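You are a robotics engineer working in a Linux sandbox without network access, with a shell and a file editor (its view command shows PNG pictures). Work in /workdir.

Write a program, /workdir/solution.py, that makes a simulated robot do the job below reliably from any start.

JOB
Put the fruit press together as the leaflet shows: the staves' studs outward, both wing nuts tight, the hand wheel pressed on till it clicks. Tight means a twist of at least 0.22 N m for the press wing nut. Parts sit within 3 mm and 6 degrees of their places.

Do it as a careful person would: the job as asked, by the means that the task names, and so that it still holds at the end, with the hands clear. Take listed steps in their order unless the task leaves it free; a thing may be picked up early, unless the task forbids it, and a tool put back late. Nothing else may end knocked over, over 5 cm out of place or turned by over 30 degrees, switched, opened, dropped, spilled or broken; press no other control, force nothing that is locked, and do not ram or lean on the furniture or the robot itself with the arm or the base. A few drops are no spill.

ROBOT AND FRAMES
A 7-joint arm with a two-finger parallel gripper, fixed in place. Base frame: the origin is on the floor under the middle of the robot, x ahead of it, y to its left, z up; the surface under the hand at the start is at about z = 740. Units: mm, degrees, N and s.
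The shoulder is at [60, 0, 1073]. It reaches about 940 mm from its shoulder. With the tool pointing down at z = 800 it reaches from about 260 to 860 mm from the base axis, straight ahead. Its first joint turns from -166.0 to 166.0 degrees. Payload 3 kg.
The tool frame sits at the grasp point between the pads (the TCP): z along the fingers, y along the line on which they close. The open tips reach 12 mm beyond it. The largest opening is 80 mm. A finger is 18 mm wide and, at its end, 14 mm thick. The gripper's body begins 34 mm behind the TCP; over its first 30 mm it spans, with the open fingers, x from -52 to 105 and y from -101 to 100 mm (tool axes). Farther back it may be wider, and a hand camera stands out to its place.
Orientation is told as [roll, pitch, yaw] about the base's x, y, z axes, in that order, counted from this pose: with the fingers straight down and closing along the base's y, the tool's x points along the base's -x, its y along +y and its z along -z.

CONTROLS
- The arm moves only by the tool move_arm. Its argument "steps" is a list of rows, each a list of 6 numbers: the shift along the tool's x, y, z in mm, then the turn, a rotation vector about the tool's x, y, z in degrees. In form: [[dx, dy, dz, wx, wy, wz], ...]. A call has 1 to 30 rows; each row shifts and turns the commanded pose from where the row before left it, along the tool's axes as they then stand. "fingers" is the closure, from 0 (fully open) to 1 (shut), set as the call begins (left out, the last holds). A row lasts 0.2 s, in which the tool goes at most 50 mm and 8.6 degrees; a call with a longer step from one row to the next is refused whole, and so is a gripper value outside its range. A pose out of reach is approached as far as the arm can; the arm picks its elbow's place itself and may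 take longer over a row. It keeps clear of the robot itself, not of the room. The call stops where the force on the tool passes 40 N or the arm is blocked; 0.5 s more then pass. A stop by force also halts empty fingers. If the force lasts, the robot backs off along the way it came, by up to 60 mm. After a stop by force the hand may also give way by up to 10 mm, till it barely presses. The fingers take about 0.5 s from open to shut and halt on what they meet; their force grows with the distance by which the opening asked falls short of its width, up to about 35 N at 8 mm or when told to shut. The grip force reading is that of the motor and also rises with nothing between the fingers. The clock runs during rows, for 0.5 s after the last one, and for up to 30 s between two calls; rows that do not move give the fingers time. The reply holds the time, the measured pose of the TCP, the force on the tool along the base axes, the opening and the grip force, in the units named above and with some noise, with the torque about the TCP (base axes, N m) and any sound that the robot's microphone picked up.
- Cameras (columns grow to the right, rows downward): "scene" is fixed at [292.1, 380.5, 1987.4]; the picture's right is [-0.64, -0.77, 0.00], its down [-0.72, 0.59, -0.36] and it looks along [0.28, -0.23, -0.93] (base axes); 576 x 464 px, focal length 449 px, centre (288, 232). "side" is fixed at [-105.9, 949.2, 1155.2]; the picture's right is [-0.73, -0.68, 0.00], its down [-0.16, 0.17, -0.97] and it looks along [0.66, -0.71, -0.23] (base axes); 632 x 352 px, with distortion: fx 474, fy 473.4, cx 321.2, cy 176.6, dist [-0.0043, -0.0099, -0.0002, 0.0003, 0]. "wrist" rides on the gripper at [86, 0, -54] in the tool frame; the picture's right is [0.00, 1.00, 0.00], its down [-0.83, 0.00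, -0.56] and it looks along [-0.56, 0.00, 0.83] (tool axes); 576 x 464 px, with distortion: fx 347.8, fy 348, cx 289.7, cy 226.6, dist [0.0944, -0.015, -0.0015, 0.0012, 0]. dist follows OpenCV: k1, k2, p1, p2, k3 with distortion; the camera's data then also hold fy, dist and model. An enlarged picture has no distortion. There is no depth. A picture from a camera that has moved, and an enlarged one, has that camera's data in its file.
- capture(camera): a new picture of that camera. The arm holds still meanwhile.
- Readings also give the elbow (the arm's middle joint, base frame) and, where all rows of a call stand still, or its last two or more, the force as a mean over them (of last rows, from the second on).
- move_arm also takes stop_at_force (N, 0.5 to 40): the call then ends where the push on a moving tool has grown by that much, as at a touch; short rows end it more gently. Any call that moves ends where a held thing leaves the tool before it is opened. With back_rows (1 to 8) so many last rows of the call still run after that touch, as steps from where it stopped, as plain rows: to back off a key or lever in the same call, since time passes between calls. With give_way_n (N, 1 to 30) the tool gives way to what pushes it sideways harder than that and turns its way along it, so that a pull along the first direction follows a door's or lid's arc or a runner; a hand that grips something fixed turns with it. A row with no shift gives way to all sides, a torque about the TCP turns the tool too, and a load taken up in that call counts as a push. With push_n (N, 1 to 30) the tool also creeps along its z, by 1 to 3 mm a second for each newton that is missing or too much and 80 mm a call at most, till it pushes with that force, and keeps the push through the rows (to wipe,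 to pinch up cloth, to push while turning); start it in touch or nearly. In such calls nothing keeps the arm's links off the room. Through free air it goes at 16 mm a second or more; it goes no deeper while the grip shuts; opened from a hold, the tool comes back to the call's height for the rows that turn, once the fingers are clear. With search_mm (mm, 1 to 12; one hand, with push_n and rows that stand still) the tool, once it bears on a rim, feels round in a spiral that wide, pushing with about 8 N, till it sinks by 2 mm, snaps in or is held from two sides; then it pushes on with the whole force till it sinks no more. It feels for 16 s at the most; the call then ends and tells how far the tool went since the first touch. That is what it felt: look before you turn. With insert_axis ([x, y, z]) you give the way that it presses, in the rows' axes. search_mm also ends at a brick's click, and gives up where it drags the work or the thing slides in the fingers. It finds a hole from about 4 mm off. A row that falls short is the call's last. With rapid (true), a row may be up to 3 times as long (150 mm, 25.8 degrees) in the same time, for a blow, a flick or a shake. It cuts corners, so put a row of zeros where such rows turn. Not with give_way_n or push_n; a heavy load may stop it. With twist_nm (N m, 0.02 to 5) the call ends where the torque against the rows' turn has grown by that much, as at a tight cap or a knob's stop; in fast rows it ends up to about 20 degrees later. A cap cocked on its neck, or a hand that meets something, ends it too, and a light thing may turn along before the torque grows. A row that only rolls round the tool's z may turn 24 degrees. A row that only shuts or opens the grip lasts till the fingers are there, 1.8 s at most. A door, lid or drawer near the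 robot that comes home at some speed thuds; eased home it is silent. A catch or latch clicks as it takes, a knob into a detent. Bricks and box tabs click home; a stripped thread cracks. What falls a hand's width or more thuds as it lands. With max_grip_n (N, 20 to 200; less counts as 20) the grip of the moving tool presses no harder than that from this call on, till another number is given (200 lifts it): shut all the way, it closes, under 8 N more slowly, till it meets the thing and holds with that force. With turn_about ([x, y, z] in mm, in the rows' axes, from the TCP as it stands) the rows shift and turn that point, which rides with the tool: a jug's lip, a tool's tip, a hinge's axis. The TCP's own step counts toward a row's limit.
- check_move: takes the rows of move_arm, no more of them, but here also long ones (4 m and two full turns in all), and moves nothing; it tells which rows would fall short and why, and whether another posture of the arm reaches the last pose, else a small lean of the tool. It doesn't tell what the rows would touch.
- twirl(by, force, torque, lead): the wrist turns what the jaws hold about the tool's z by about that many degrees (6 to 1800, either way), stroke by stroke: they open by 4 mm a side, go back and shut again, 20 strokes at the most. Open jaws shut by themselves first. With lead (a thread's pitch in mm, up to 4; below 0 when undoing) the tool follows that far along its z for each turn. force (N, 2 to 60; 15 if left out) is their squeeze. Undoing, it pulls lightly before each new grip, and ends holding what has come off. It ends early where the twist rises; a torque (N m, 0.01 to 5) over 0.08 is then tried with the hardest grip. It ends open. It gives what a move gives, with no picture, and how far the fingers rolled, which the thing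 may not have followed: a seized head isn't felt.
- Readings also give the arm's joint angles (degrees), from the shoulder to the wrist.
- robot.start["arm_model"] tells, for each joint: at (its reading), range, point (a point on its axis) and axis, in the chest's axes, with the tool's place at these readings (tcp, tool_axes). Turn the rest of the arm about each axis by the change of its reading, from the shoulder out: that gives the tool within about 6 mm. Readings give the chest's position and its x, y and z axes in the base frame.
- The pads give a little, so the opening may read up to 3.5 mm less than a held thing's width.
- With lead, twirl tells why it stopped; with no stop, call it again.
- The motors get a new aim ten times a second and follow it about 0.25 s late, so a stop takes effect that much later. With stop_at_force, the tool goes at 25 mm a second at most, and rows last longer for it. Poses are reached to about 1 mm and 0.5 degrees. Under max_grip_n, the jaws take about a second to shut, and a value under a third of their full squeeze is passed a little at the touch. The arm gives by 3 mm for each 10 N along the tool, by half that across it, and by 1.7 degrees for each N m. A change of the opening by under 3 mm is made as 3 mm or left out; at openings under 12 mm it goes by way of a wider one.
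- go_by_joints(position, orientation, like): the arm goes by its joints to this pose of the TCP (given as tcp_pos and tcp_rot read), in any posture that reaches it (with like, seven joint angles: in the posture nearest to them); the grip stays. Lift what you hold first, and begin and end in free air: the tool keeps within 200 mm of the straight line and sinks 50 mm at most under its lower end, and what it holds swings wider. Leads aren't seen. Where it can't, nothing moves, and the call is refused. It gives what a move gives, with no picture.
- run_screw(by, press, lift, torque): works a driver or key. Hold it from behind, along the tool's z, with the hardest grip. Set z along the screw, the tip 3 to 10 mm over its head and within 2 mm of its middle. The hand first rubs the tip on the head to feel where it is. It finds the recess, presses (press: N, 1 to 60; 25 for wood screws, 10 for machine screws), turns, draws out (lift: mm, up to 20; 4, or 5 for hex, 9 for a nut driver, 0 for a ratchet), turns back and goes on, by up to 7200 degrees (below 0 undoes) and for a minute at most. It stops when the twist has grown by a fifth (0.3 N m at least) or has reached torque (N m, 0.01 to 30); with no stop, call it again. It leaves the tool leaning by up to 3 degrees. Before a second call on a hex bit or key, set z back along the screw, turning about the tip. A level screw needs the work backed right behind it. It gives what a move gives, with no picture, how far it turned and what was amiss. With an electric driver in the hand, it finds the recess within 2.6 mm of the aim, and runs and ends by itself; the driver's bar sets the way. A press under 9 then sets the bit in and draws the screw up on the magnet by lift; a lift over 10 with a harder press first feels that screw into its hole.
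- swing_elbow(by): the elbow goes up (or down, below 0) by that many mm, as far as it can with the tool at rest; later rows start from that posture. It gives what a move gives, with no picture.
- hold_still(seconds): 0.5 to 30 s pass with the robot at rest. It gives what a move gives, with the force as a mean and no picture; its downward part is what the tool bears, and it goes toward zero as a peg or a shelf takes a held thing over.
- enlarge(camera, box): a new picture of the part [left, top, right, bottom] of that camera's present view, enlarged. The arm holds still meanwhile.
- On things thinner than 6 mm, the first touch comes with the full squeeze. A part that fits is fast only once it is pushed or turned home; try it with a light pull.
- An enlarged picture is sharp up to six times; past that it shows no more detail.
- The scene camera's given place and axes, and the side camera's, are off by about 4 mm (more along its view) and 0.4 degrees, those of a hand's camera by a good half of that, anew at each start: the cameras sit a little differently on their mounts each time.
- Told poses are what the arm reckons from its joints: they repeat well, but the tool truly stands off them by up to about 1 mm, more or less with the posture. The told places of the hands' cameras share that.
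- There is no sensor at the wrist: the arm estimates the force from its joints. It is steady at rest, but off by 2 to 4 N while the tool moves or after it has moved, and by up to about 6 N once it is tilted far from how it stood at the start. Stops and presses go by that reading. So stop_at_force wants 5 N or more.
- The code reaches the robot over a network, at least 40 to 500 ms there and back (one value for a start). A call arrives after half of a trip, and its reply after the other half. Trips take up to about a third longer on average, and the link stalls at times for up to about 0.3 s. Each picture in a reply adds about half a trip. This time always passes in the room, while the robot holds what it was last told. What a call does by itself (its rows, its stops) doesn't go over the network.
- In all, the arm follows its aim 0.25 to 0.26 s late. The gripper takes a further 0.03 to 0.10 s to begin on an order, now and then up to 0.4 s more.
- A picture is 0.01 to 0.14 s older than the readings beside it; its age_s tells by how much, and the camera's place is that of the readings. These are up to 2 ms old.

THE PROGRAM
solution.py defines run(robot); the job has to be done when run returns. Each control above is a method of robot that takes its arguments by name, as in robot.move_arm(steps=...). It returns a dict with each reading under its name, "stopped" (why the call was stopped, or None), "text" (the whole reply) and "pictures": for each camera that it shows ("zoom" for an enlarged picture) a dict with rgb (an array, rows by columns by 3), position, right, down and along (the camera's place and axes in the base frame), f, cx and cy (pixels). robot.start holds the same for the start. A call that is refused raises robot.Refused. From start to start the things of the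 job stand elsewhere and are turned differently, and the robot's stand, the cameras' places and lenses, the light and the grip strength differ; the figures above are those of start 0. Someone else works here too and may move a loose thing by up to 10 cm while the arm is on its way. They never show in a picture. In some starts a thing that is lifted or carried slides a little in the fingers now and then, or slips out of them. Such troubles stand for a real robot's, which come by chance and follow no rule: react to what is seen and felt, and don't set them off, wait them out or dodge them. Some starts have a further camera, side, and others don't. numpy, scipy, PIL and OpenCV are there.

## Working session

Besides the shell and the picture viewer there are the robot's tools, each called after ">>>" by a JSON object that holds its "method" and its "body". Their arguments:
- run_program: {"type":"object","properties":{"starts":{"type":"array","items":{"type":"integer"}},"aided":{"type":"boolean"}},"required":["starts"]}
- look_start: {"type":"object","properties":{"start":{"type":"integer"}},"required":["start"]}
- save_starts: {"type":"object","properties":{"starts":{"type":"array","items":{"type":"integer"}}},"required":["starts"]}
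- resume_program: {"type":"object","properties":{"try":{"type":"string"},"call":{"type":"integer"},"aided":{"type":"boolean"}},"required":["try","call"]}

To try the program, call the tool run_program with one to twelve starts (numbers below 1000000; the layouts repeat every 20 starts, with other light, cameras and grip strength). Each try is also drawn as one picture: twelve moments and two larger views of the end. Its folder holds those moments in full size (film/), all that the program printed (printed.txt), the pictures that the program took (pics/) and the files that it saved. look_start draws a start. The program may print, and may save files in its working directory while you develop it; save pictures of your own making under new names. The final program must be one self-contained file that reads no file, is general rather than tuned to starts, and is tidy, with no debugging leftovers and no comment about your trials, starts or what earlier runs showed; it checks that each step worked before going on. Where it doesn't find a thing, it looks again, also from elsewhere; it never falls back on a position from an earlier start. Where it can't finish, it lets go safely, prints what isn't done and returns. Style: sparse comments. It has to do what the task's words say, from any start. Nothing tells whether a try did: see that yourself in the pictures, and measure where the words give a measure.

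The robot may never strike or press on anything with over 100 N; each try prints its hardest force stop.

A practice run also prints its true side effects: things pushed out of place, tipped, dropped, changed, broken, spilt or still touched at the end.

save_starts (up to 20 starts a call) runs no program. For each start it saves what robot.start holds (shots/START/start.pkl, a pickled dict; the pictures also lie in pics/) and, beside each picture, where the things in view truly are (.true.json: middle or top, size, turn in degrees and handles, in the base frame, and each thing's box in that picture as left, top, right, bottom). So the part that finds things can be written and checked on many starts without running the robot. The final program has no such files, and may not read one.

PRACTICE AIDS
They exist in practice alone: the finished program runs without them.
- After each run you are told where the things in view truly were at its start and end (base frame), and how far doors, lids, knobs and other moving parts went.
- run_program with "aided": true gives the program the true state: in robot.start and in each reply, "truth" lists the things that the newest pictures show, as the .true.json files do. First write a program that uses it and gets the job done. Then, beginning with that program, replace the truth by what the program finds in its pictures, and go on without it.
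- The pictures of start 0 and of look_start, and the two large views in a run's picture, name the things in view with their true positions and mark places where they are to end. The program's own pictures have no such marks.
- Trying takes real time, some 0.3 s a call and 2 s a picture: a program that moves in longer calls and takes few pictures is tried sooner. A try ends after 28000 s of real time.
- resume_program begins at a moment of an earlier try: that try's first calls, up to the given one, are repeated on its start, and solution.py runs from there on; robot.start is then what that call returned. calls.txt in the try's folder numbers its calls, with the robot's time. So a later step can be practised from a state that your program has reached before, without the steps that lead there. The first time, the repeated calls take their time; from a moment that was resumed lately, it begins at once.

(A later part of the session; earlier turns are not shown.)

```bash
cd /workdir; cat dev/p7_job.py
```

```text
# ---------------------------------------------------------------- looking and handling

TABLE, ABOVE = 740.0, 45.0


class Worker:
    def __init__(self, robot):
        self.robot, self.arm, self.camera = robot, Arm(robot), Camera(robot.start)
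        self.world = World(TABLE)
        self.planner = Planner(self.world, self.arm)
        self.held = self.in_hand = self.move = None

    @property
    def base(self):
        return self.world.all(press)[0].T

    def picture(self, points=None):
        """A view of the wrist camera, enlarged round the points if there are any."""
        plain = self.camera.plain
        if points is not None:
            plain.told = self.arm.pose @ self.camera.mount
            uv = plain.project(points)[0]
            half = plain.size / 2 * np.clip((np.ptp(uv, axis=0) + 50) / plain.size, 0.25, 1).max()
            middle = np.clip((uv.min(0) + uv.max(0)) / 2, half, plain.size - half)
        if points is None or half[0] > 0.42 * plain.size[0]:
            reply = self.robot.capture(camera="wrist")
        else:
            reply = self.robot.enlarge(camera="wrist", box=[int(v) for v in (*(middle - half), *(middle + half))])
        return View(self.camera, self.arm.opening, reply["pictures"].get("zoom") or reply["pictures"]["wrist"])

    def go(self, T, q, opening=None):
        arm = self.arm
        riders = finger_points(arm.opening, opening or arm.opening)[::3]
        if self.held:
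            riders = np.vstack([riders, apply(self.in_hand, self.held.shape.cloud[::1 + len(self.held.shape.cloud) // 400])])
        across, q_top, down = self.planner.route(T, q, riders, Relief(self.world, self.held))
        there = arm.through(across[1:])
        astray = norm(np.subtract(*arm.kin.balls(np.array([arm.q, q_top]))))[:3].max()
        if not there or astray > 25: say("go", len(across), len(down), there, astray, arm.q - q_top, arm.reply["stopped"]) #dev
        if not there and arm.reply["stopped"] and norm(arm.force) > 15:
            raise Blocked("the arm met something")
        if not there or astray > 25:
            arm.jump(down[0], q_top)
        if len(down) > 1 or opening is not None:
            path = [P for A, B in zip([arm.pose, *down[1:]], down[1:] or [T]) for P in line(A, B, 20 if B[2, 3] < T[2, 3] + 40 else 49)]
            arm.follow(path + [T] * max(0, 2 - len(path)), opening)
        if gap(arm.pose, T)[0] > 8:
            raise Blocked("the arm didn't get there")

    def sweep(self, azimuth, height, turned):
        """Views of the whole table, from a near and a far row."""
        views, kin = [], self.arm.kin
        stations = [(a, 380, 520, 0) for a in (-42, -14, 14, 42)] + [(a, 650, 690, 180) for a in (36, 12, -12, -36)]
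        if self.arm.pose[2, 3] < TABLE + 330:
            self.arm.through(self.planner.rise(self.arm.pose, self.arm.q, TABLE + 380)[0][1:])
        for angle, radius, seen, spin in stations:
            out, foot = toward(azimuth + angle + turned), kin.shoulder * (1, 1, 0) + Z * TABLE
            tools = [aimed(foot + out * (radius - draw) + Z * height, foot + out * seen, heading(out) + spin) @ inv(self.camera.mount)
                     for draw in range(0, 200, 20)]
            q, ok = kin.posture(tools)
            if ok.any() and self.arm.jump(tools[ok.argmax()], q[ok.argmax()]):
                views.append(self.picture())
        return views

    def survey(self):
        """Finds the press and everything round it."""
        world, camera, views = self.world, self.camera, []
        ahead = np.array([*self.arm.pose[:2, 3], TABLE])
        score, T = search(PRESS, UPRIGHT, [camera.plain], ahead, 550, 1)[0]
        for azimuth in np.array((0, 60, -60)) + heading((T[:3, 3] if score > 0.3 else ahead) - self.arm.kin.shoulder):
            views = self.sweep(azimuth, 490, 0)
            camera.table = table_shade([v.rgb for v in views])
            score, T = search(PRESS, UPRIGHT, views, self.arm.kin.shoulder * (1, 1, 0) + toward(azimuth) * 600 + Z * TABLE, 450, 1)[0]
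            if score > 0.45:
                break
        else:
            raise Trouble("the press wasn't found")
        base = Thing(press, fit(PRESS, T, views, (20, 20, 0.05, 0.05, 0.05, 10), (9, 7, 5, 4, 3, 2, 1.5, 1, 1), calibrate=True)[0])
        world.things.append(base)
        for kind in (leaflet, basket):
            world.seek_backdrop(kind, views + [Camera(self.robot.start, "scene").plain])
        for kind in [rack] + LOOSE:
            world.seek(kind, views, apply(base.T, X * -70), 700)
        say("survey", score, azimuth, [(t.kind.name, round(getattr(t, "q", 0), 2)) for t in world.things]) #dev
        world.bounds = ConvexHull([t.centre[:2] for t in world.things]).equations
        close = []
        for side in (90, 180, 270):
            self.go(*self.planner.viewpoint(base, 300, camera.mount, unit(toward(azimuth + side) + 1.2 * Z)))
            close.append(self.picture(apply(base.T, PRESS.hull.corners)))
        base.T, quality = fit(PRESS, base.T, views + close, (5, 5, 0.05, 0.05, 0.05, 2), (3, 2, 1.5, 1, 0.7), world.screens(base.centre, base), calibrate=True)
        say("press", quality, base.T[:3, 3], rotvec(base.T[:3, :3]), camera.error[:3, 3], rotvec(camera.error[:3, :3])) #dev
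        for thing in world.things[1:]:
            if thing.kind not in (leaflet, basket):
                thing.T = fit(thing.shape, thing.T, views, thing.kind.doubt, (3, 1.5, 1), world.screens(thing.centre, thing))[0]
                world.settle(thing, thing.centre + Z)

    def search_all(self):
        """Looks over the table again for whatever is missing."""
        for height, turned in ((470, 6), (430, -8), (500, 14)):
            missing = [kind for kind in LOOSE if len(self.world.all(kind)) < kind.count]
            if missing:
                views = self.sweep(heading(self.base[:3, 3] - self.arm.kin.shoulder), height, turned)
                for kind in missing:
                    self.world.seek(kind, views, apply(self.base, X * -70), 700)

    def find_again(self, thing):
        """Forgets a thing that isn't where it was and looks for it, first nearby."""
        say("LOST", thing.kind.name, thing.centre) #dev
        world, views = self.world, []
        for side in (Z, toward(heading(thing.centre) + 120) + 2 * Z, toward(heading(thing.centre) - 120) + 2 * Z):
            world.things.remove(thing) if thing in world.things else None
            self.go(*self.planner.viewpoint(thing, 340, self.camera.mount, side))
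            views.append(self.picture())
            if len(views) > 1:
                world.seek(thing.kind, views, thing.centre, 220)
                if len(world.all(thing.kind)) == thing.kind.count:
                    return
        self.search_all()

    def inspect(self, thing):
        """A good look at a thing from above; tells whether it is there."""
        side = unit((self.arm.kin.shoulder - thing.centre) * (1, 1, 0))
        if thing.kind is stave:
            side = thing.T[:3, 1] * np.sign(side @ thing.T[:3, 1])
        side = Z + 0.7 * side * (thing.centre[2] > TABLE + 45)
        self.go(*self.planner.viewpoint(thing, 170 + 1.3 * thing.shape.radius, self.camera.mount, side))
        if self.world.refit(thing, self.picture(apply(thing.T, thing.shape.hull.corners))):
            return True
        self.find_again(thing)
        return False

    def lower(self, level, slow, force=7.0):
        """Straight down to a level, the last millimetres by feel; returns how far above it the tool stopped."""
        arm = self.arm
        if arm.pose[2, 3] > level + slow + 5:
            arm.shift(Z * (level + slow - arm.pose[2, 3]), 30)
        arm.shift(Z * (level - arm.pose[2, 3]), 2.5, stop_at_force=force)
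        say("lower", arm.pose[2, 3] - level, arm.force, bool(arm.reply["stopped"])) #dev
        return arm.pose[2, 3] - level

    def take(self, thing, move):
        """Grips a thing; tells whether it is held as planned."""
        arm, grip, before = self.arm, move.grip, thing.T
        self.go(moved(move.tool, Z * ABOVE), move.q, grip.opening)
        if not self.world.refit(thing, self.picture(apply(thing.T, thing.shape.hull.corners))):
            self.find_again(thing)
            return False
        check(thing) #dev
        tool = self.planner.retake(thing, move, before)
        if tool is None:
            say("replan") #dev
            thing.failed.append(move.tool)
            return False
        arm.through([moved(tool, Z * ABOVE), moved(tool, Z * 20)], step=15)
        arm.shift((tool - arm.pose)[:3, 3], 3, stop_at_force=7)
        say("down", (arm.pose - tool)[:3, 3], arm.force, bool(arm.reply["stopped"])) #dev
        if arm.pose[2, 3] < tool[2, 3] + 2.5:
            arm.grip(0)
            say("gripped", arm.opening, grip.width, arm.reply["gripper_force"], arm.force) #dev
            if max(0.7, grip.width - 4) < arm.opening < grip.width + 1.5:
                seen = inv(arm.pose) @ thing.T
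                spot = apply(grip.G, Z * 5)
                turned = pose(R=align(seen[:3, :3] @ grip.G[:3, 1], Y) @ seen[:3, :3])
                self.in_hand = moved(turned, apply(seen, spot) * (1, 0, 1) - apply(turned, spot))
                self.held, self.move, arm.width, thing.views = thing, move, arm.opening, []
                return True
            arm.grip(max(grip.opening, arm.opening + 6))
        thing.failed.append(tool)
        thing.known = False
        arm.shift(Z * ABOVE)
        return False

    def recover(self):
        """Looks for the part that has slipped out of the fingers."""
        thing, self.held = self.held, None
        say("SLIP", thing.kind.name, self.arm.pose[:3, 3]) #dev
        thing.T, thing.known = self.arm.pose @ self.in_hand, False
        thing.T = moved(thing.T, Z * (TABLE + 20 - thing.centre[2]))
        self.find_again(thing)

    def see_held(self, view):
        """Measures how the part sits in the fingers."""
        thing = self.held
        T, quality = fit(thing.shape, view.tool @ self.in_hand, [view], (3, 0.5, 3, 1.5, 5, 1.5), (5, 3, 1.5, 0.8, 0.5), frame=view.tool)
        d = inv(view.tool) @ T @ inv(self.in_hand) #dev
        say("in hand", thing.kind.name, "%.2f" % quality, d[:3, 3], rotvec(d[:3, :3])) #dev
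        if quality > 0.25:
            self.in_hand = inv(view.tool) @ T
        thing.T = view.tool @ self.in_hand
        check(thing) #dev
        return quality > 0.25

    def let_go(self):
        thing, self.held = self.held, None
        thing.T = self.arm.pose @ self.in_hand
        self.arm.grip(self.move.grip.opening)
        self.arm.shift(Z * ABOVE, step=20)

    def carry(self, thing, move, height):
        """Takes a thing and brings it to a height over its goal."""
        say("MOVE", thing.kind.name, thing.centre, "cost %.1f" % move.cost, "w", move.grip.width, "G", move.grip.G[:3, 3], move.grip.G[:3, 2], "z", move.tool[:3, 2], "->", move.goal[:3, 3], move.goal[:3, 2]) #dev
        if not self.take(thing, move):
            return False
        self.arm.through([moved(self.arm.pose, by) for by in (Z * 2, Z * 2 + move.way_out, Z * 25 + move.way_out)], step=15)
        self.go(moved(move.goal @ move.grip.G, Z * height), move.goal_q)
        return True

    def set_down(self, goal):
        """Sets the held part on the table, from just over its place."""
        thing = self.held
        self.see_held(self.picture(apply(self.arm.pose @ self.in_hand, thing.shape.hull.corners)))
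        tool = goal @ inv(self.in_hand)
        self.arm.through([moved(tool, Z * 20), moved(tool, Z * 4)], step=20)
        self.lower(tool[2, 3] - 2, 6, 5)
        self.let_go()
        thing.known = angle_between(thing.T[:3, 2], Z) < 5
        if thing.T[2, 2] > 0.85:
            thing.T = flat(*thing.T[:2, 3], TABLE, heading(thing.T[:, 0]))

    def put_away(self):
        """Frees the hand of what it holds, at a clear place."""
        arm, grip = self.arm, Grip(inv(self.in_hand), self.move.grip.width, 0, False, True)
        self.held.T = arm.pose @ self.in_hand
        say("PUT AWAY", self.held.kind.name) #dev
        move = self.planner.relay(self.held, [Move(grip, arm.pose, arm.q, 0, np.zeros(3))])
        if not move:
            raise Trouble(f"there is no place for the {self.held.kind.name}")
        self.go(moved(move.goal @ grip.G, Z * 20), move.goal_q)
        self.set_down(move.goal)

    def drag(self, thing, move):
        arm = self.arm
        say("DRAG", thing.kind.name, thing.centre, move.cost, move.way_out, move.tool[:3, 2], bool(move.grip)) #dev
        if move.grip:
            if not self.take(thing, move):
                return
            arm.shift(move.way_out + Z, 5, stop_at_force=18)
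            self.let_go()
        else:
            self.go(moved(move.tool, Z * ABOVE), move.q, 0)
            self.lower(move.tool[2, 3] - 6, 14, 5)
            start = arm.pose
            arm.shift(Z * -2.5)
            say("pressed", arm.force) #dev
            arm.shift(move.way_out, 5, stop_at_force=22)
            say("dragged", arm.pose[:3, 3] - start[:3, 3], arm.force) #dev
            thing.T = moved(thing.T, (arm.pose - start)[:3, 3] * (1, 1, 0))
            arm.shift(Z * ABOVE)
        thing.views, thing.known = [], False

    def rearrange(self, thing):
        """Moves a thing to where it is easier to take; tells whether there was a way to try."""
        if not thing.known and not self.inspect(thing):
            return True
        moves = self.planner.takes(thing)
        if move := self.planner.relay(thing, moves):
            if self.carry(thing, move, 20):
                self.set_down(move.goal)
        elif move := self.planner.drag(thing, moves):
            self.drag(thing, move)
        return bool(move)

    def fetch(self, kind, goals, height):
        """Gets a loose part of a kind into a grip that can set it at one of the goals, and holds it over that."""
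        planner = self.planner
        for _ in range(16):
            if all(t.placed for t in self.world.all(kind)):
                self.search_all()
            loose = sorted((t for t in self.world.all(kind) if not t.placed), key=planner.effort)
            if not loose:
                raise Trouble(f"a {kind.name} wasn't found")
            thing = loose[0]
            if not thing.known and not self.inspect(thing):
                continue
            if thing.views: check(thing) #dev
            if move := planner.bring(thing, [m for m in planner.takes(thing) if m.grip.final], goals, hover=height):
                if self.carry(thing, move, height):
                    return
            elif not any(map(self.rearrange, loose)) and not any(map(self.rearrange, planner.hindrances(thing))):
                break
        raise Trouble(f"no {kind.name} could be taken")


# ---------------------------------------------------------------- the job

HOVER = 6.0
OFFSETS = [np.zeros(3), np.zeros(3), X, -X, Y, -Y]


class Job(Worker):
    def aim_at(self, goal, reference, engage):
        """The tool pose that puts the held part at the goal, from one picture of both."""
        low = apply(moved(goal, Z * engage), self.held.shape.hull.corners * (1, 1, 0.3))
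        view = self.picture(np.vstack([low, apply(reference.T, reference.shape.hull.corners)]) if self.held.kind is stave else None)
        self.see_held(view)
        others = self.world.screens(reference.centre, reference)
        T, quality = fit(reference.shape, reference.T, [view], (1, 1, 0.5, 0.05, 0.05, 0.3), (2, 1, 0.6, 0.4), others, frame=pose(goal[:3, 3]))
        seen = T @ inv(reference.T) @ goal if quality > 0.2 else goal
        say("target", reference.kind.name, "%.2f" % quality, seen[:3, 3] - goal[:3, 3], rotvec(seen[:3, :3] @ goal[:3, :3].T)) #dev
        return seen @ inv(self.in_hand)

    def insert(self, goal, engage, reference):
        """Lowers the held part onto its place, which it enters engage mm before it is home."""
        arm, thing = self.arm, self.held
        for offset in OFFSETS:
            tool = moved(self.aim_at(goal, reference, engage), offset)
            if Relief(self.world, thing).gaps(tool[None], BODY_POINTS, 1.5)[0, 0] < 1:
                break
            arm.home_in(moved(tool, Z * (engage + 1.5)), self.in_hand[:3, 3])
            left = self.lower(tool[2, 3] - 1, engage + 10, 8) - 1
            if left > 1.5 and abs(left - engage) > 3:
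                left = self.lower(tool[2, 3] - 1, engage + 10, 14) - 1
            if left < max(3, engage / 5):
                say("IN", thing.kind.name, (arm.pose @ self.in_hand - goal)[:3, 3]) #dev
                return
            arm.through([moved(tool, Z * (engage + HOVER))], step=10)
        raise Blocked(f"the {thing.kind.name} doesn't go in")

    def seated(self, thing, goal):
        """Looks whether a part that was let go sits at its place."""
        thing.T, others = goal, self.world.screens(goal[:3, 3], thing)
        views, corners = [], apply(goal, thing.shape.hull.corners)
        for side in (None, 120, -120):
            if side:
                self.go(*self.planner.viewpoint(thing, 260, self.camera.mount, toward(heading(thing.centre) + side) + Z))
            views.append(self.picture(corners))
            T, quality = fit(thing.shape, goal, views, (1.5, 1.5, 5, 3, 3, 4), (7, 4, 2, 1, 0.7), others)
            off = norm(apply(T, thing.shape.centre) - thing.centre), angle_between(T[:3, 2], Z)
            say("seated", thing.kind.name, "%.2f" % quality, apply(T, thing.shape.centre) - thing.centre, off[1]) #dev
            if quality > 0.25 and off[0] < 2.5 and off[1] < 4:
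                thing.placed = True
                check(thing) #dev
                checkpoint(self) #dev
                return True
        thing.T, thing.known = T, False
        return False

    def plain_fit(self, goal, engage, reference):
        self.insert(goal, engage, reference)
        self.let_go()
        return goal

    def screw_fit(self, goal, engage, reference):
        """Starts a nut by its wing tips, then drives the wings round with the fingers' edges till it is tight."""
        arm = self.arm
        back = arm.q[6] + 100
        goal = goal @ turn(Z * back)
        arm.roll(arm.pose @ turn(Z * -back / 2), -back / 2)
        self.insert(goal, engage, reference)
        start, axis = arm.pose, apply(arm.pose @ self.in_hand, Z * 6)
        arm.follow([pose(axis - Z * k / 20, rot(Z * -8 * k)) @ pose(-axis) @ start for k in range(1, 26)])
        centre = pose((*axis[:2], self.base[2, 3] + NUT_SEAT + 27), rot(Z * (heading(arm.pose[:, 1]) - 90 + 148)) @ DOWN)
        self.held = arm.width = None
        arm.grip(54)
        arm.through([centre @ turn(Z * 148)], step=5)
        for _ in range(20):
            arm.roll(centre, -102, opening=54)
            if not arm.roll(centre, 102, wait=4, opening=24, twist_nm=0.55):
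                say("twist", _, arm.rolled(centre), arm.reply["wrist_torque"], arm.force) #dev
                arm.roll(centre, arm.rolled(centre) - 8)
                tight = not arm.roll(centre, arm.rolled(centre) + 45, step=4, twist_nm=0.5) and "torque" in arm.reply["stopped"]
                say("again", tight, arm.rolled(centre), arm.reply["wrist_torque"], arm.force) #dev
                if tight:
                    break
                arm.roll(centre, 102)
        else:
            raise Trouble("a wing nut doesn't get tight")
        wings = heading(arm.pose[:, 0]) + 45
        arm.roll(centre, arm.rolled(centre) - 20)
        arm.shift(Z * ABOVE, step=20)
        return flat(*goal[:2, 3], self.base[2, 3] + NUT_SEAT, wings)

    def click_fit(self, goal, engage, reference):
        arm = self.arm
        arm.heard.clear()
        self.insert(goal, engage, reference)
        for force in (24, 32, 39):
            level = arm.pose[2, 3]
            arm.shift(Z * -20, 1, stop_at_force=force)
            say("push", arm.pose[2, 3] - level, arm.force, arm.heard) #dev
            clicked = any(word in line for line in arm.heard for word in ("snap", "click"))
            arm.shift(Z * 0.5)
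            if clicked:
                self.let_go()
                return moved(goal, Z * -1.3)
        self.let_go()
        raise Trouble("the hand wheel doesn't click")

    def install(self, kind, place, yaws, engage, reference, fix):
        """Fetches a part and fixes it at a place on the press, till it is seen to sit there."""
        goals = [self.base @ place @ turn(Z * yaw) for yaw in yaws]
        for _ in range(8):
            try:
                if self.arm.width:
                    self.put_away()
                elif self.held:
                    self.recover()
                self.fetch(kind, goals, engage + HOVER)
                thing = self.held
                if self.seated(thing, fix(self.move.goal, engage, self.world.all(reference)[0])):
                    return
            except (Slip, Blocked) as trouble:
                say("BLOCKED", trouble) #dev
                print(f"Trying again: {trouble}.")
        raise Trouble(f"the {kind.name} doesn't stay in its place")

    def steps(self):
        """The leaflet's steps, each with its name."""
        plain, round_about = self.plain_fit, range(0, 360, 15)
        yield "stave ring", (ring, pose(Z * RING_SEAT), range(0, 360, 45), 10.4, press, plain)
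        for k, angle in enumerate((22.5, -22.5, 67.5, -67.5, 112.5, -112.5, 157.5, -157.5), 1):
            yield f"stave {k}", (stave, flat(0, 0, STAVE_SEAT, angle - 90) @ pose(Y * SLOT_RADIUS), [0], 18, ring, plain)
        yield "hoop", (hoop, pose(Z * HOOP_SEAT), (0, 180), 22.5, press, plain)
        for k, post in enumerate(POSTS, 1):
            yield f"sleeve {k}", (sleeve, pose((*post, SLEEVE_SEAT)), round_about, POST_TOP - SLEEVE_SEAT, press, plain)
        yield "yoke", (yoke, pose(Z * YOKE_SEAT), (90, 270), POST_TOP - YOKE_SEAT - 27, press, plain)
        for k, post in enumerate(POSTS, 1):
            yield f"wing nut {k}", (nut, pose((*post, POST_TOP - 8)), round_about, 8, yoke, self.screw_fit)
        yield "hand wheel", (wheel, pose(Z * WHEEL_SEAT), range(0, 360, 90), 18, yoke, self.click_fit)

    def leave(self):
        """Lets go of whatever is held and lifts the hand clear."""
        arm = self.arm
        with contextlib.suppress(Trouble):
            if arm.width:
                self.put_away()
        with contextlib.suppress(Trouble):
            if arm.width:
                self.lower(TABLE, 400, 6)
                self.let_go()
        arm.through(self.planner.rise(arm.pose, arm.q, max(arm.pose[2, 3] + 70, TABLE + 250))[0][1:])


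def run(robot):
    job = Job(robot)
    steps = list(job.steps())
    try:
        job.survey()
        while steps:
            say("STEP", steps[0][0]) #dev
            job.install(*steps[0][1])
            steps.pop(0)
        print("The press is put together.")
    except (Trouble, robot.Refused) as trouble:
        say("TROUBLE", trouble) #dev
        print(f"Stopped because {trouble}. Not done: {', '.join(name for name, _ in steps)}.")
    job.leave()
```

```bash
cd /workdir; cat dev/p1_geom.py dev/p2_parts.py dev/p3_arm.py
```

```text
import contextlib
import itertools

import cv2
import numpy as np
from scipy import ndimage
from scipy.spatial import ConvexHull, cKDTree
from scipy.spatial.transform import Rotation

X, Y, Z = np.eye(3)
DOWN = np.diag([-1.0, 1.0, -1.0])


# ---------------------------------------------------------------- geometry

def rot(vector):
    return Rotation.from_rotvec(np.radians(vector)).as_matrix()


def rotvec(R):
    return np.degrees(Rotation.from_matrix(R).as_rotvec())


def pose(p=(0, 0, 0), R=np.eye(3)):
    T = np.eye(4)
    T[:3, :3], T[:3, 3] = R, p
    return T


def turn(vector):
    return pose(R=rot(vector))


def flat(x, y, z, yaw):
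    return pose((x, y, z), rot(Z * yaw))


def inv(T):
    return pose(-T[:3, :3].T @ T[:3, 3], T[:3, :3].T)


def apply(T, points):
    return np.asarray(points, float) @ T[:3, :3].T + T[:3, 3]


def moved(T, shift):
    return pose(T[:3, 3] + shift, T[:3, :3])


def norm(v):
    return np.linalg.norm(v, axis=-1)


def unit(v):
    return v / np.maximum(norm(v), 1e-9)[..., None]


def heading(v):
    return np.degrees(np.arctan2(v[1], v[0]))


def toward(angle):
    return np.array([np.cos(np.radians(angle)), np.sin(np.radians(angle)), 0.0])


def wrap(angle, period=360.0):
    return (angle + period / 2) % period - period / 2


def angle_between(a, b):
    return np.degrees(np.arccos(np.clip(unit(a) @ unit(b), -1, 1)))


def align(a, b):
    """The smallest rotation that takes direction a to direction b."""
    return rot(unit(np.cross(a, b)) * angle_between(a, b))


def gap(A, B):
    return norm(A[:3, 3] - B[:3, 3]), norm(rotvec(A[:3, :3].T @ B[:3, :3]))


def line(A, B, step=40.0, swing=8.0):
    """Poses after A, up to B."""
    w = rotvec(B[:3, :3] @ A[:3, :3].T)
    n = int(max(1, np.ceil(norm(B[:3, 3] - A[:3, 3]) / step), np.ceil(norm(w) / swing)))
    return [pose(A[:3, 3] + (B[:3, 3] - A[:3, 3]) * k / n, rot(w * k / n) @ A[:3, :3]) for k in range(1, n + 1)]
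# ---------------------------------------------------------------- the parts (origin under the middle, z up)

POSTS = [(0, -112), (0, 112)]
POST_TOP, SLOT_RADIUS = 208.3, 57.2
RING_SEAT, STAVE_SEAT, HOOP_SEAT, SLEEVE_SEAT, YOKE_SEAT, NUT_SEAT, WHEEL_SEAT = 40.0, 44.0, 121.5, 52.4, 150.7, 192.7, 231.5
O = (0, 0)

PRESS = Shape(
    [lathe([(88, 32), (88, 38.5)], 32), *wall([(82.8, 38), (87.8, 38), (87.8, 49.4), (82.8, 49.4)], 32),
     *[lathe([(14.2, 11), (14.2, 50.3)], at=at) for at in POSTS], *around(block(7, (86, 100), (30, 44)), 2),
     block((-121, -85), 4.5, (22, 38))],
    [block(95, 135, (0, 11.3)), lathe([(52.7, 38), (52.7, 44.2), (49.6, 48.9)], 8),
     *[lathe([(4, 50), (4, POST_TOP - 1), (3, POST_TOP)], 16, at) for at in POSTS]],
    [(5, 12.3, (x, y), 1) for x in (-80.5, 80.5) for y in (-121, 121)], "red", 4)

_wedge = np.array([rot(Z * 22.5) @ (a, -w, z) for w, z in ((18.2, 0), (18.2, 20), (19.2, 22)) for a in (52.45, 62)])
RING = Shape(wall([(48.75, 0), (52.45, 0), (52.45, 20), (51.55, 22), (48.75, 22)])
             + wall([(62, 0), (65.6, 0), (65.6, 22), (63, 22), (62, 20)])
             + around(np.vstack([_wedge, _wedge * (1, -1, 1), [(67.1, 0, 0), (67.1, 0, 22)]]), 8))
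STAVE = Shape([stack([(16.5, 4.5, 0), (18, 4.5, 1.7), (18, 4.5, 95.3), (15.2, 1.6, 100)])],
              [block(4.8, (4, 9), (70, 77.5))], tint="wood", step=2)
HOOP = Shape(wall([(62.5, 0), (66.3, 0), (66.3, 18), (62.5, 18)]) + around(block((69, 96), 3.8, (0, 18)), 2))
SLEEVE = Shape([lathe([(11, 0), (11, 125)])], marks=[(5, 125, O, 1)], tint="black")
YOKE = Shape([block(126, 13, (27, 42)), lathe([(16, 20), (16, 48.6)])],
             [lathe([(47, 0), (47, 12)], 32), lathe([(6, 10), (6, 76.5)], 12), lathe([(8.7, 76), (8.7, 80.5)], 16),
              stack([(4.5, 4.5, 80), (4.5, 4.5, 96.5), (3.4, 3.4, 98.6)])],
             [(4.5, 42, (x, 0), 1) for x in (-112, 112)], "red")
_wing = np.array([(x, y, z) for x, z in ((7, 2), (21.5, 11.3), (21.5, 22), (15.8, 24.8), (7, 12.1)) for y in (-2.5, 2.5)])
NUT = Shape([lathe([(9, 0), (9, 12)]), *around(_wing, 2)], marks=[(4.3, 12, O, 1), (4.3, 0, O, -1)], tint="brass", step=1.5)
WHEEL = Shape([*wall([(35.8, 0), (44.8, 0), (44.8, 7.5), (35.8, 7.5)], 24), *around(block((10, 38), 3, (0, 6)), 4),
               stack([(12.3, 12.3, 0), (12.3, 12.3, 26.5), (9.5, 9.5, 30)])], tint="black")

_pocket = around(block((6, 11.6), 25.3, (7, 28.3)), 2) + around(block(11.6, (19.6, 25.3), (7, 28.3)), 2)
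RACK = Shape([block((-173, 25), 119.5, (0, 8))] + [p + (x, 56.9 * k, 0) for p in _pocket for x in (-125, -65) for k in (-1.5, -0.5, 0.5, 1.5)],
             tint="brown", step=5)
LEAFLET = Shape([np.array([(x, y, z) for x, z in ((0, 0), (160, 263), (165, 260), (5, 0)) for y in (-205, 205)])], tint="paper", step=10)
BASKET = Shape([stack([(102, 152, 0), (120, 170, 138)])], tint="wicker", step=10)


def hand(opening):
    """The gripper's solids in the tool frame; the fingers come first."""
    g = opening / 2
    finger = np.vstack([block(9, (g, g + 14), (12, -8)), block(10.5, (g, g + 27), (-36,))])
    camera = np.array([(x, y, z) for x, z in ((105, -44), (92, -46), (70, -60), (30, -95), (30, -112), (108, -112)) for y in (-14, 14)])
    return around(finger, 2) + [stack([(19, 102, -34), (19, 102, -64), (30, 104, -100), (32, 104, -132)]), camera,
                                block((-52, 0), 17, (-112, -43)), lathe([(55, -130), (66, -145), (66, -270), (48, -297)], 12)]


# ---------------------------------------------------------------- the arm

class Trouble(Exception):
    """The job can't go on."""


class Blocked(Trouble):
    """A move can't be made as planned."""


class Slip(Trouble):
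    """The held part has left the fingers."""


class Kinematics:
    def __init__(self, start):
        model = start["arm_model"]
        chest = pose(start["chest position"], np.array(start["chest axes"]).T)
        self.at = np.array(model["at"], float)
        self.low, self.high = np.array(model["range"], float).T
        self.points = apply(chest, model["point"])
        self.axes = unit(np.array(model["axis"]) @ chest[:3, :3].T)
        self.tool = chest @ pose(model["tcp"], np.array(model["tool_axes"]).T)
        self.cross = np.array([np.cross(np.eye(3), a) for a in self.axes])
        self.shoulder = self.points[0]

    def forward(self, q):
        """Tool poses, joint places and joint axes for rows of joint angles."""
        n = len(q)
        R, t = np.tile(np.eye(3), (n, 1, 1)), np.zeros((n, 3))
        points, axes = np.empty((n, 7, 3)), np.empty((n, 7, 3))
        a = np.radians(q - self.at)[:, :, None, None]
        steps = np.eye(3) + np.sin(a) * self.cross + (1 - np.cos(a)) * (self.cross @ self.cross)
        for i in range(7):
            points[:, i], axes[:, i] = R @ self.points[i] + t, R @ self.axes[i]
            R = R @ steps[:, i]
            t = points[:, i] - R @ self.points[i]
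        T = np.tile(np.eye(4), (n, 1, 1))
        T[:, :3, :3], T[:, :3, 3] = R, t
        return T @ self.tool, points, axes

    def solve(self, q, goals, rounds, ease=1.0, spin=0.0):
        ease = np.reshape(ease, (-1, 1))
        for _ in range(rounds):
            T, points, axes = self.forward(q)
            turns = Rotation.from_matrix(goals[:, :3, :3] @ T[:, :3, :3].transpose(0, 2, 1)).as_rotvec()
            miss = np.hstack([(goals[:, :3, 3] - T[:, :3, 3]) / 300, turns])
            if norm(miss).max() < 1e-3:
                break
            J = ease * np.concatenate([np.cross(axes, T[:, None, :3, 3] - points) / 300, axes], axis=2)
            dq = np.degrees(ease * J @ np.linalg.solve(J.transpose(0, 2, 1) @ J + 1e-3 * np.eye(6), miss[..., None]))[..., 0]
            q = q + dq / np.maximum(1, np.abs(dq).max(axis=1) / 25)[:, None]
            q = np.clip(q, self.low - spin, self.high + spin)
        return q, norm(miss) < 3e-3

    def posture(self, goals):
        """Elbow-up joint angles for tool poses, and whether they reach them with room to spare."""
        goals = np.asarray(goals)
        azimuth = heading((goals[:, :3, 3] - 200 * goals[:, :3, 2] - self.shoulder).T)
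        q = np.tile([0, 15, 0, 100, 0, 60, 0.0], (len(goals), 1))
        q[:, 0], q[:, 6] = azimuth, azimuth - heading(goals[:, :3, 1].T) + 90
        q, ok = self.solve(q, goals, 16, ease=(1, 1, 0.15, 1, 1, 1, 1), spin=np.eye(7)[6] * 720)
        middle = (self.low[6] + self.high[6]) / 2
        q[:, 6] = middle + wrap(q[:, 6] - middle)
        return q, ok & (self.room(q) > 5) & (q[:, 3] > 32)

    def room(self, q):
        return np.minimum(q - self.low, self.high - q).min(-1)

    def track(self, q, path):
        """The postures in which the arm follows a path, or None where it can't."""
        postures = []
        for T in path:
            (q,), (ok,) = self.solve(q[None], T[None], 8)
            if not ok:
                return None
            postures.append(q)
        return np.array(postures)

    def balls(self, q):
        """Centres of balls of LINK_RADIUS that cover the forearm and the wrist."""
        _, points, axes = self.forward(q)
        elbow, wrist, side = points[:, 3], points[:, 4], axes[:, 5]
        return np.stack([wrist + (elbow - wrist) * s + side * d for s, d in (
            (0, -5), (0, 35), (0, 72), (0.2, 65), (0.4, 45), (0.55, 0), (0.7, 0), (0.85, 0))], axis=1)


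def tool_pose(reading):
    return pose(reading["tcp_pos"], Rotation.from_euler("xyz", reading["tcp_rot"], degrees=True).as_matrix() @ DOWN)


class Arm:
    """Moves the tool by poses in the base frame, always from where it is measured to be."""

    def __init__(self, robot):
        self.robot = robot
        self.kin, self.width, self.heard = Kinematics(robot.start), None, []
        self.note(robot.start)

    def note(self, reply):
        self.reply, self.pose, self.opening = reply, tool_pose(reply), reply["opening"]
        self.q, self.force = np.array(reply["joint angles"], float), np.array(reply["force"], float)
        self.heard += [line for line in reply["text"].splitlines() if line.startswith("heard")]
        if self.width and self.opening < self.width - min(3.5, 0.6 * self.width):
            self.width = None
            raise Slip("a part slipped")
        return not reply["stopped"] and "out of reach" not in reply["text"]

    def follow(self, path, opening=None, **options):
        """Runs through the poses, a row each, and tells whether the last one was reached."""
        if opening is not None:
            options["fingers"] = float(np.clip(1 - opening / 80, 0, 1))
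        steps = [inv(A) @ B for A, B in zip([self.pose, *path], path)]
        rows = [[float(v) for v in (*step[:3, 3], *rotvec(step[:3, :3]))] for step in steps]
        return all(self.note(self.robot.move_arm(steps=rows[i:i + 30], **options)) for i in range(0, len(rows), 30))

    def through(self, poses, step=49.0, **options):
        return self.follow([T for A, B in zip([self.pose, *poses], poses) for T in line(A, B, step, 8.5)], **options)

    def shift(self, by, step=49.0, **options):
        return self.through([moved(self.pose, by)], step, **options)

    def home_in(self, T, tip):
        """Brings the tool to T, and then a point that rides with it exactly over its place, sinking with each correction."""
        self.through([moved(T, Z * 2)], step=12)
        for lift in (1, 0):
            miss = apply(T, tip) - apply(self.pose, tip)
            say("home", miss, gap(self.pose, T)[1]) #dev
            if norm(miss[:2]) < 0.4:
                break
            self.shift(miss + Z * lift)

    def roll(self, centre, angle, step=23.0, wait=1, **options):
        """Turns the tool about the z axis of a pose, to an angle from that pose."""
        now = self.rolled(centre)
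        path = [centre @ turn(Z * a) for a in np.linspace(now, angle, int(abs(angle - now) / step) + 2)]
        return self.follow(path[:1] * wait + path[1:], **options)

    def rolled(self, centre):
        return heading((inv(centre) @ self.pose)[:, 0])

    def jump(self, T, q):
        angles = Rotation.from_matrix(T[:3, :3] @ DOWN).as_euler("xyz", degrees=True)
        try:
            return self.note(self.robot.go_by_joints(position=T[:3, 3].tolist(), orientation=angles.tolist(), like=q.tolist()))
        except self.robot.Refused:
            return False

    def grip(self, opening):
        self.width = None
        self.follow([self.pose], opening, max_grip_n=60)
```

```bash
cd /workdir; cat dev/p5_world.py dev/sim.py dev/top.py; sed -n 1,60p dev/p2_shape.py
```

```text
# ---------------------------------------------------------------- what stands where

UPRIGHT = np.eye(4)
ON_TABLE, ANYHOW = (12, 12, 1.5, 0.3, 0.3, 10), (12, 12, 12, 15, 15, 15)


def lying(length, height, roll=0):
    return pose((0, length / 2, height)) @ turn(X * 90) @ turn(Z * roll)


class Kind:
    """rests lists the poses in which it may be found, each with the turn after which it looks the same.

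    least and near are the matches that count as a find from afar and from close by."""

    def __init__(self, name, shape, count, rests, doubt=ON_TABLE, least=0.4, near=0.3):
        self.name, self.shape, self.count, self.rests = name, shape, count, rests
        self.doubt, self.least, self.near = doubt, least, near


press = Kind("press", PRESS, 1, [(UPRIGHT, 360)])
leaflet = Kind("leaflet", LEAFLET, 1, [])
basket = Kind("basket", BASKET, 1, [])
rack = Kind("rack", RACK, 1, [(UPRIGHT, 360)], least=0.33)
sleeve = Kind("sleeve", SLEEVE, 2, [(pose(Z * 4), 1), (lying(125, 11), 180)], (12, 12, 6, 4, 4, 10), 0.33)
yoke = Kind("yoke", YOKE, 1, [(UPRIGHT, 180)])
ring = Kind("ring", RING, 1, [(UPRIGHT, 45)], least=0.45)
hoop = Kind("hoop", HOOP, 1, [(UPRIGHT, 180)])
wheel = Kind("hand wheel", WHEEL, 1, [(UPRIGHT, 90)], least=0.33)
stave = Kind("stave", STAVE, 8, [(lying(100, z), 180) for z in (6, 20, 31)] + [(lying(100, 18, 90), 180), (pose(Z * 3), 180)], ANYHOW, 0.33, 0.42)
nut = Kind("wing nut", NUT, 2, [(lying(25, 9), 360), (UPRIGHT, 180)], (8, 8, 4, 10, 10, 10), 0.33)
LOOSE = [sleeve, yoke, ring, hoop, wheel, stave, nut]


class Thing:
    def __init__(self, kind, T):
        self.kind, self.shape, self.T = kind, kind.shape, T
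        self.placed, self.known, self.views, self.failed = False, False, [], []

    @property
    def centre(self):
        return apply(self.T, self.shape.centre)


def stud_sign(T, views, others):
    """Up to 1 if brass shows where a stave's stud should be, down to -1 if it doesn't, and 0 if that place is hidden."""
    points, brass = apply(T, block((-3, 0, 3), (7, 8.2), (71.5, 74, 76))), []
    for view in views:
        shown = view.shows(points) & ~STAVE.hides(T, points, view.eye, STAVE.tinted)
        for shape, place in others:
            shown &= ~shape.hides(place, points, view.eye)
        u, v = view.project(points[shown])[0].round().astype(int).T
        brass += list(view.camera.tinted(view.rgb[v, u], "brass"))
    return np.clip(3 * np.sum(brass) - len(brass), -len(brass), len(brass)) / max(len(brass), 14)


class World:
    def __init__(self, table):
        self.table = table
        self.things = []
        self.bounds = None

    def all(self, kind):
        return [t for t in self.things if t.kind is kind]

    def around(self, point, reach, *leave):
        return [t for t in self.things if t not in leave and norm(t.centre - point) < reach + t.shape.radius]

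    def screens(self, point, *leave):
        return [(t.shape, t.T) for t in self.around(point, 220, *leave) if t.kind not in (leaflet, basket)]

    def taken(self, shape, T):
        """Whether a pose sinks into the table or into something already known."""
        points = apply(T, shape.cloud[::1 + len(shape.cloud) // 300])
        shared = points[:, 2] < self.table - 5
        for other in self.around(apply(T, shape.centre), shape.radius):
            local = apply(inv(other.T), points)
            shared |= within(other.shape.solids, local, -1.5)
            if other.kind is leaflet:
                shared |= (local[:, 0] > 0) & (np.abs(local[:, 1]) < 205)
        return shared.mean() > 0.33

    def seek(self, kind, views, middle, reach):
        """Adds the things of a kind that are missing and show in the views."""
        middle, shape = np.array([*middle[:2], self.table]), kind.shape
        while wanted := kind.count - len(self.all(kind)):
            known = [apply(t.T, (s.corners - s.centre) * (1.12 if t.kind is basket else 1) + s.centre)
                     for t in self.things if t.kind in (kind, basket, leaflet, yoke) for s in t.shape.solids]
            guesses = [g for rest, period in kind.rests for g in search(shape, rest, views, middle, reach, 2 * wanted + 3, (0, period), known)]
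            found = []
            for score, T in sorted(guesses, key=lambda g: -g[0])[:6 * wanted + 6]:
                centre = apply(T, shape.centre)
                if score < 0.25 or self.taken(shape, T) or any(q > 0.55 and norm(apply(F, shape.centre) - centre) < 15 for q, F in found):
                    continue
                T, quality = fit(shape, T, views, kind.doubt, (9, 6, 3, 1.5, 1), self.screens(centre))
                found.append((quality, T))
            best = max([q for q, _ in found if q > kind.least], default=1)
            for quality, T in sorted(found, key=lambda f: -f[0]):
                if quality > max(kind.least, 0.75 * best) and len(self.all(kind)) < kind.count and not self.taken(shape, T):
                    self.things.append(Thing(kind, T))
                    self.things[-1].q = quality #dev
            if kind.count - len(self.all(kind)) == wanted:
                return

    def refit(self, thing, view):
        """Follows a thing into a new view; tells whether it is still there."""
        shape, others = thing.shape, self.screens(thing.centre, thing)
        doubt = np.array(thing.kind.doubt) * (0.4, 0.4, 0.25, 0.4, 0.4, 0.4)
        starts = [thing.T @ turn(Z * roll) for roll in ((0, 16, -16) if thing.kind is nut else (0,))]
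        T, quality = max((fit(shape, T, [view], doubt, (9, 6, 4, 2, 1), others) for T in starts), key=lambda f: f[1])
        say("refit", thing.kind.name, "%.2f" % quality, apply(T, shape.centre) - thing.centre, gap(T, thing.T)[1]) #dev
        if quality < thing.kind.near:
            return False
        thing.views = thing.views[-2:] * bool(norm(apply(T, shape.centre) - thing.centre) < 5) + [view]
        thing.T = fit(shape, T, thing.views, doubt, (1.5, 0.8), others)[0]
        if thing.kind is stave:
            self.orient(thing, others)
        thing.known = True
        self.settle(thing, view.eye)
        return True

    def settle(self, thing, eye):
        """Moves a thing along the line of sight onto the table if it all but touches it."""
        height = apply(thing.T, thing.shape.hull.corners)[:, 2].min() - self.table
        if height < 3:
            thing.T = moved(thing.T, (eye - thing.centre) * -height / (eye - thing.centre)[2])

    def orient(self, thing, others):
        """Tells a stave's top by its bevel, and its front by the stud."""
        trials = []
        for flip, bonus in (((0, 0, 0), 0.05 * thing.known), (X * 180, 0), (Y * 180, 0), (Z * 180, 0)):
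            T, quality = fit(STAVE, thing.T @ pose(Z * 50, rot(flip)) @ pose(Z * -50), thing.views, ANYHOW, (2, 1, 0.6), others)
            sunk = max(0, self.table - 1 - apply(T, STAVE.hull.corners)[:, 2].min())
            trials.append((quality + bonus + 0.35 * stud_sign(T, thing.views, others) - 0.03 * sunk - 0.08 * (T[2, 2] < -0.95), T))
        thing.T = max(trials, key=lambda t: t[0])[1]
        say('orient', np.array([t[0] for t in trials]) * 100, stud_sign(thing.T, thing.views, others)) #dev

    def seek_backdrop(self, kind, views):
        """The leaflet and the basket face the same way as the press."""
        base = self.all(press)[0].T
        facing = heading(base[:, 0])
        guesses = search(kind.shape, UPRIGHT, views, base[:3, 3], 700, 20, (facing - 12, facing + 14), eye=(-400, 0, 500))
        for score, T in guesses:
            if score > 0.2 and apply(inv(base), T[:3, 3])[0] > 120 and not self.taken(kind.shape, T):
                self.things.append(Thing(kind, T))
                self.things[-1].q = score #dev
                return


import sys; sys.path.insert(0,'/workdir/dev')
from lib import *
import lib
WORLDS={**pickle.load(open('/workdir/dev/worlds0.pkl','rb')),**pickle.load(open('/workdir/dev/worlds1.pkl','rb'))}
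_G=all_grips(); lib.all_grips=lambda:_G
class Sim(Job):
    def __init__(s,n):
        st,things=WORLDS[n]; Job.__init__(s,FakeRobot(st)); s.world.things=[Thing(KS[k],T.copy()) for k,T in things]; s.log=[]
        s.world.bounds=ConvexHull([t.centre[:2] for t in s.world.things]).equations
        arm=s.arm
        def follow(path,opening=None,**k):
            if path:
                qs=arm.kin.track(arm.q,path)
                if qs is None: s.log.append('!track'); return False
                arm.pose,arm.q=path[-1],qs[-1]
            if opening is not None: arm.opening=opening
            return True
        arm.follow=follow
    def go(s,T,q,opening=None):
        arm=s.arm; riders=finger_points(arm.opening, opening or arm.opening)[::3]
        if s.held: riders = np.vstack([riders, apply(s.in_hand, s.held.shape.cloud[::1 + len(s.held.shape.cloud) // 400])])
        s.planner.route(T,q,riders,Relief(s.world,s.held)); arm.pose,arm.q=T,arm.kin.solve(q[None],T[None],8)[0][0]
        if opening is not None: arm.opening=opening
    def picture(s,points=None): return None
    def search_all(s): pass
    def take(s,thing,move):
        s.go(moved(move.tool,Z*ABOVE),move.q,move.grip.opening); s.arm.pose,s.arm.q=move.tool,move.q
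        s.held,s.move,s.in_hand,s.arm.width=thing,move,inv(move.grip.G),move.grip.width; s.arm.opening=move.grip.width
        s.log.append('%s(%d,%d)%.0f'%(thing.kind.name.split()[-1][:3],*thing.centre[:2],move.cost)); return True
    def see_held(s,view): s.held.T=s.arm.pose@s.in_hand; return True
    def lower(s,level,slow,force=7): s.arm.shift(Z*(level-s.arm.pose[2,3]+(1 if force>6 else 2 if s.held else 6))); return 1
    def aim_at(s,goal,*a): return goal@inv(s.in_hand)
    def seated(s,thing,goal): thing.T,thing.placed=goal,True; s.log[-1]+='*'; return True
    def screw_fit(s,goal,*a): s.let_go(); return moved(goal,Z*-7.6)
    def click_fit(s,goal,*a): s.let_go(); return goal
    def drag(s,thing,move):
        s.log.append('DRAG'+'gt'[not move.grip]+' %s(%d,%d)+(%d,%d)'%(thing.kind.name,*thing.centre[:2],*move.way_out[:2]))
        s.go(moved(move.tool,Z*ABOVE),move.q); thing.T=moved(thing.T,move.way_out); thing.known=False
    def set_down(s,goal):
        Job.set_down(s,goal); s.log[-1]+='>(%d,%d)%s'%(*goal[:2,3],'' if goal[2,2]>0.85 else 'L')
def refit(self,thing,view): thing.known=True; return True
World.refit=refit
def play(n,upto=99):
    s=Sim(n); t=time.time()
    try:
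        for name,args in list(s.steps())[:upto]: s.install(*args)
        res='OK'
    except Trouble as e: res='FAIL %s: %s'%(name,e)
    return s,'%d %s %.0fs'%(n,res,time.time()-t)
if __name__=='__main__':
    lib.print=lambda *a: None
    for n in map(int,sys.argv[1:]):
        s,res=play(n); print(res,' '.join(s.log)[:900],flush=True)
import sys; sys.path.insert(0,'/workdir/dev')
from sim import *
def top(W,k=0.45,box=(300,1050,-500,800),base=None):
    b=W.all(press)[0].T; Rb=flat(0,0,0,-heading(b[:,0])); off=np.array([690,100,0])-apply(Rb,b[:3,3])*(1,1,0)
    img=np.full((int((box[1]-box[0])*k),int((box[3]-box[2])*k),3),235,np.uint8)
    def px(p): p=apply(Rb,p)+off; return np.int32(np.column_stack([(box[3]-p[:,1])*k,(box[1]-p[:,0])*k])*16)
    S=[(apply(t.T,s.corners),t) for t in W.things for s in t.shape.solids]
    for c,t in sorted(S,key=lambda x:x[0][:,2].max()):
        col={stave:(230,180,90),press:(200,90,90),rack:(150,110,80),yoke:(220,40,40),sleeve:(0,0,0),nut:(200,160,0)}.get(t.kind,(150,150,150))
        h=cv2.convexHull(px(c)); cv2.fillConvexPoly(img,h,col,cv2.LINE_AA,4); cv2.polylines(img,[h],True,(60,60,60),1,cv2.LINE_AA,4)
    for r in (798,857,890): cv2.polylines(img,[px(circle(r,0,200,(60,0)))],True,(0,0,255),1,cv2.LINE_AA,4)
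    return img
if __name__=='__main__':
    ns=list(map(int,sys.argv[1:])); sheet([top(Sim(n).world,0.5,(480,1000,-100,760)) for n in ns],'/tmp/a.png',4,1,ns)


# ---------------------------------------------------------------- shapes

def block(x, y, z):
    """Corners of a box; a single number is a half width."""
    spans = [(-s, s) if np.isscalar(s) else s for s in (x, y, z)]
    return np.array(list(itertools.product(*spans)), float)


def circle(r, z, n=24, at=(0, 0)):
    a = np.arange(n) * 2 * np.pi / n
    return np.column_stack([at[0] + r * np.cos(a), at[1] + r * np.sin(a), np.full(n, float(z))])


def lathe(profile, n=24, at=(0, 0)):
    return np.vstack([circle(r, z, n, at) for r, z in profile])


def stack(profile):
    """Corners of a box with bevels, from (half x, half y, z) levels."""
    return np.vstack([block(x, y, (z,)) for x, y, z in profile])


def around(corners, n):
    return [corners @ rot(Z * 360 * k / n).T for k in range(n)]


def wall(profile, n=8):
    """The n straight pieces of a closed wall with a (distance, z) profile and a corner on x."""
    half = np.pi / n
    piece = np.array([(a, s * a * np.tan(half), z) for a, z in profile for s in (-1, 1)])
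    return around(piece @ rot(Z * 180 / n).T, n)


def within(solids, points, depth=0.0):
    inside = np.zeros(len(points), bool)
    for solid in solids:
        inside |= solid.depth(points) > depth
    return inside


class Solid:
    def __init__(self, corners):
        self.corners = np.array(corners, float)
        self.mesh = ConvexHull(self.corners)
        self.planes = self.mesh.equations[np.unique(self.mesh.equations.round(4), axis=0, return_index=True)[1]]
        self.centre = (self.corners.min(0) + self.corners.max(0)) / 2
        self.radius = norm(self.corners - self.centre).max()

    def depth(self, points):
        return -(points @ self.planes[:, :3].T + self.planes[:, 3]).max(-1)

    def bare_edges(self, step, others):
        """Points on the edges that the other solids leave bare, each with its tangent and its two faces' normals."""
        normals, rows = self.mesh.equations[:, :3], []
        for face, neighbours in enumerate(self.mesh.neighbors):
            for k, other in enumerate(neighbours):
                if face < other and normals[face] @ normals[other] < 0.9999:
                    a, b = self.corners[np.delete(self.mesh.simplices[face], k)]
```

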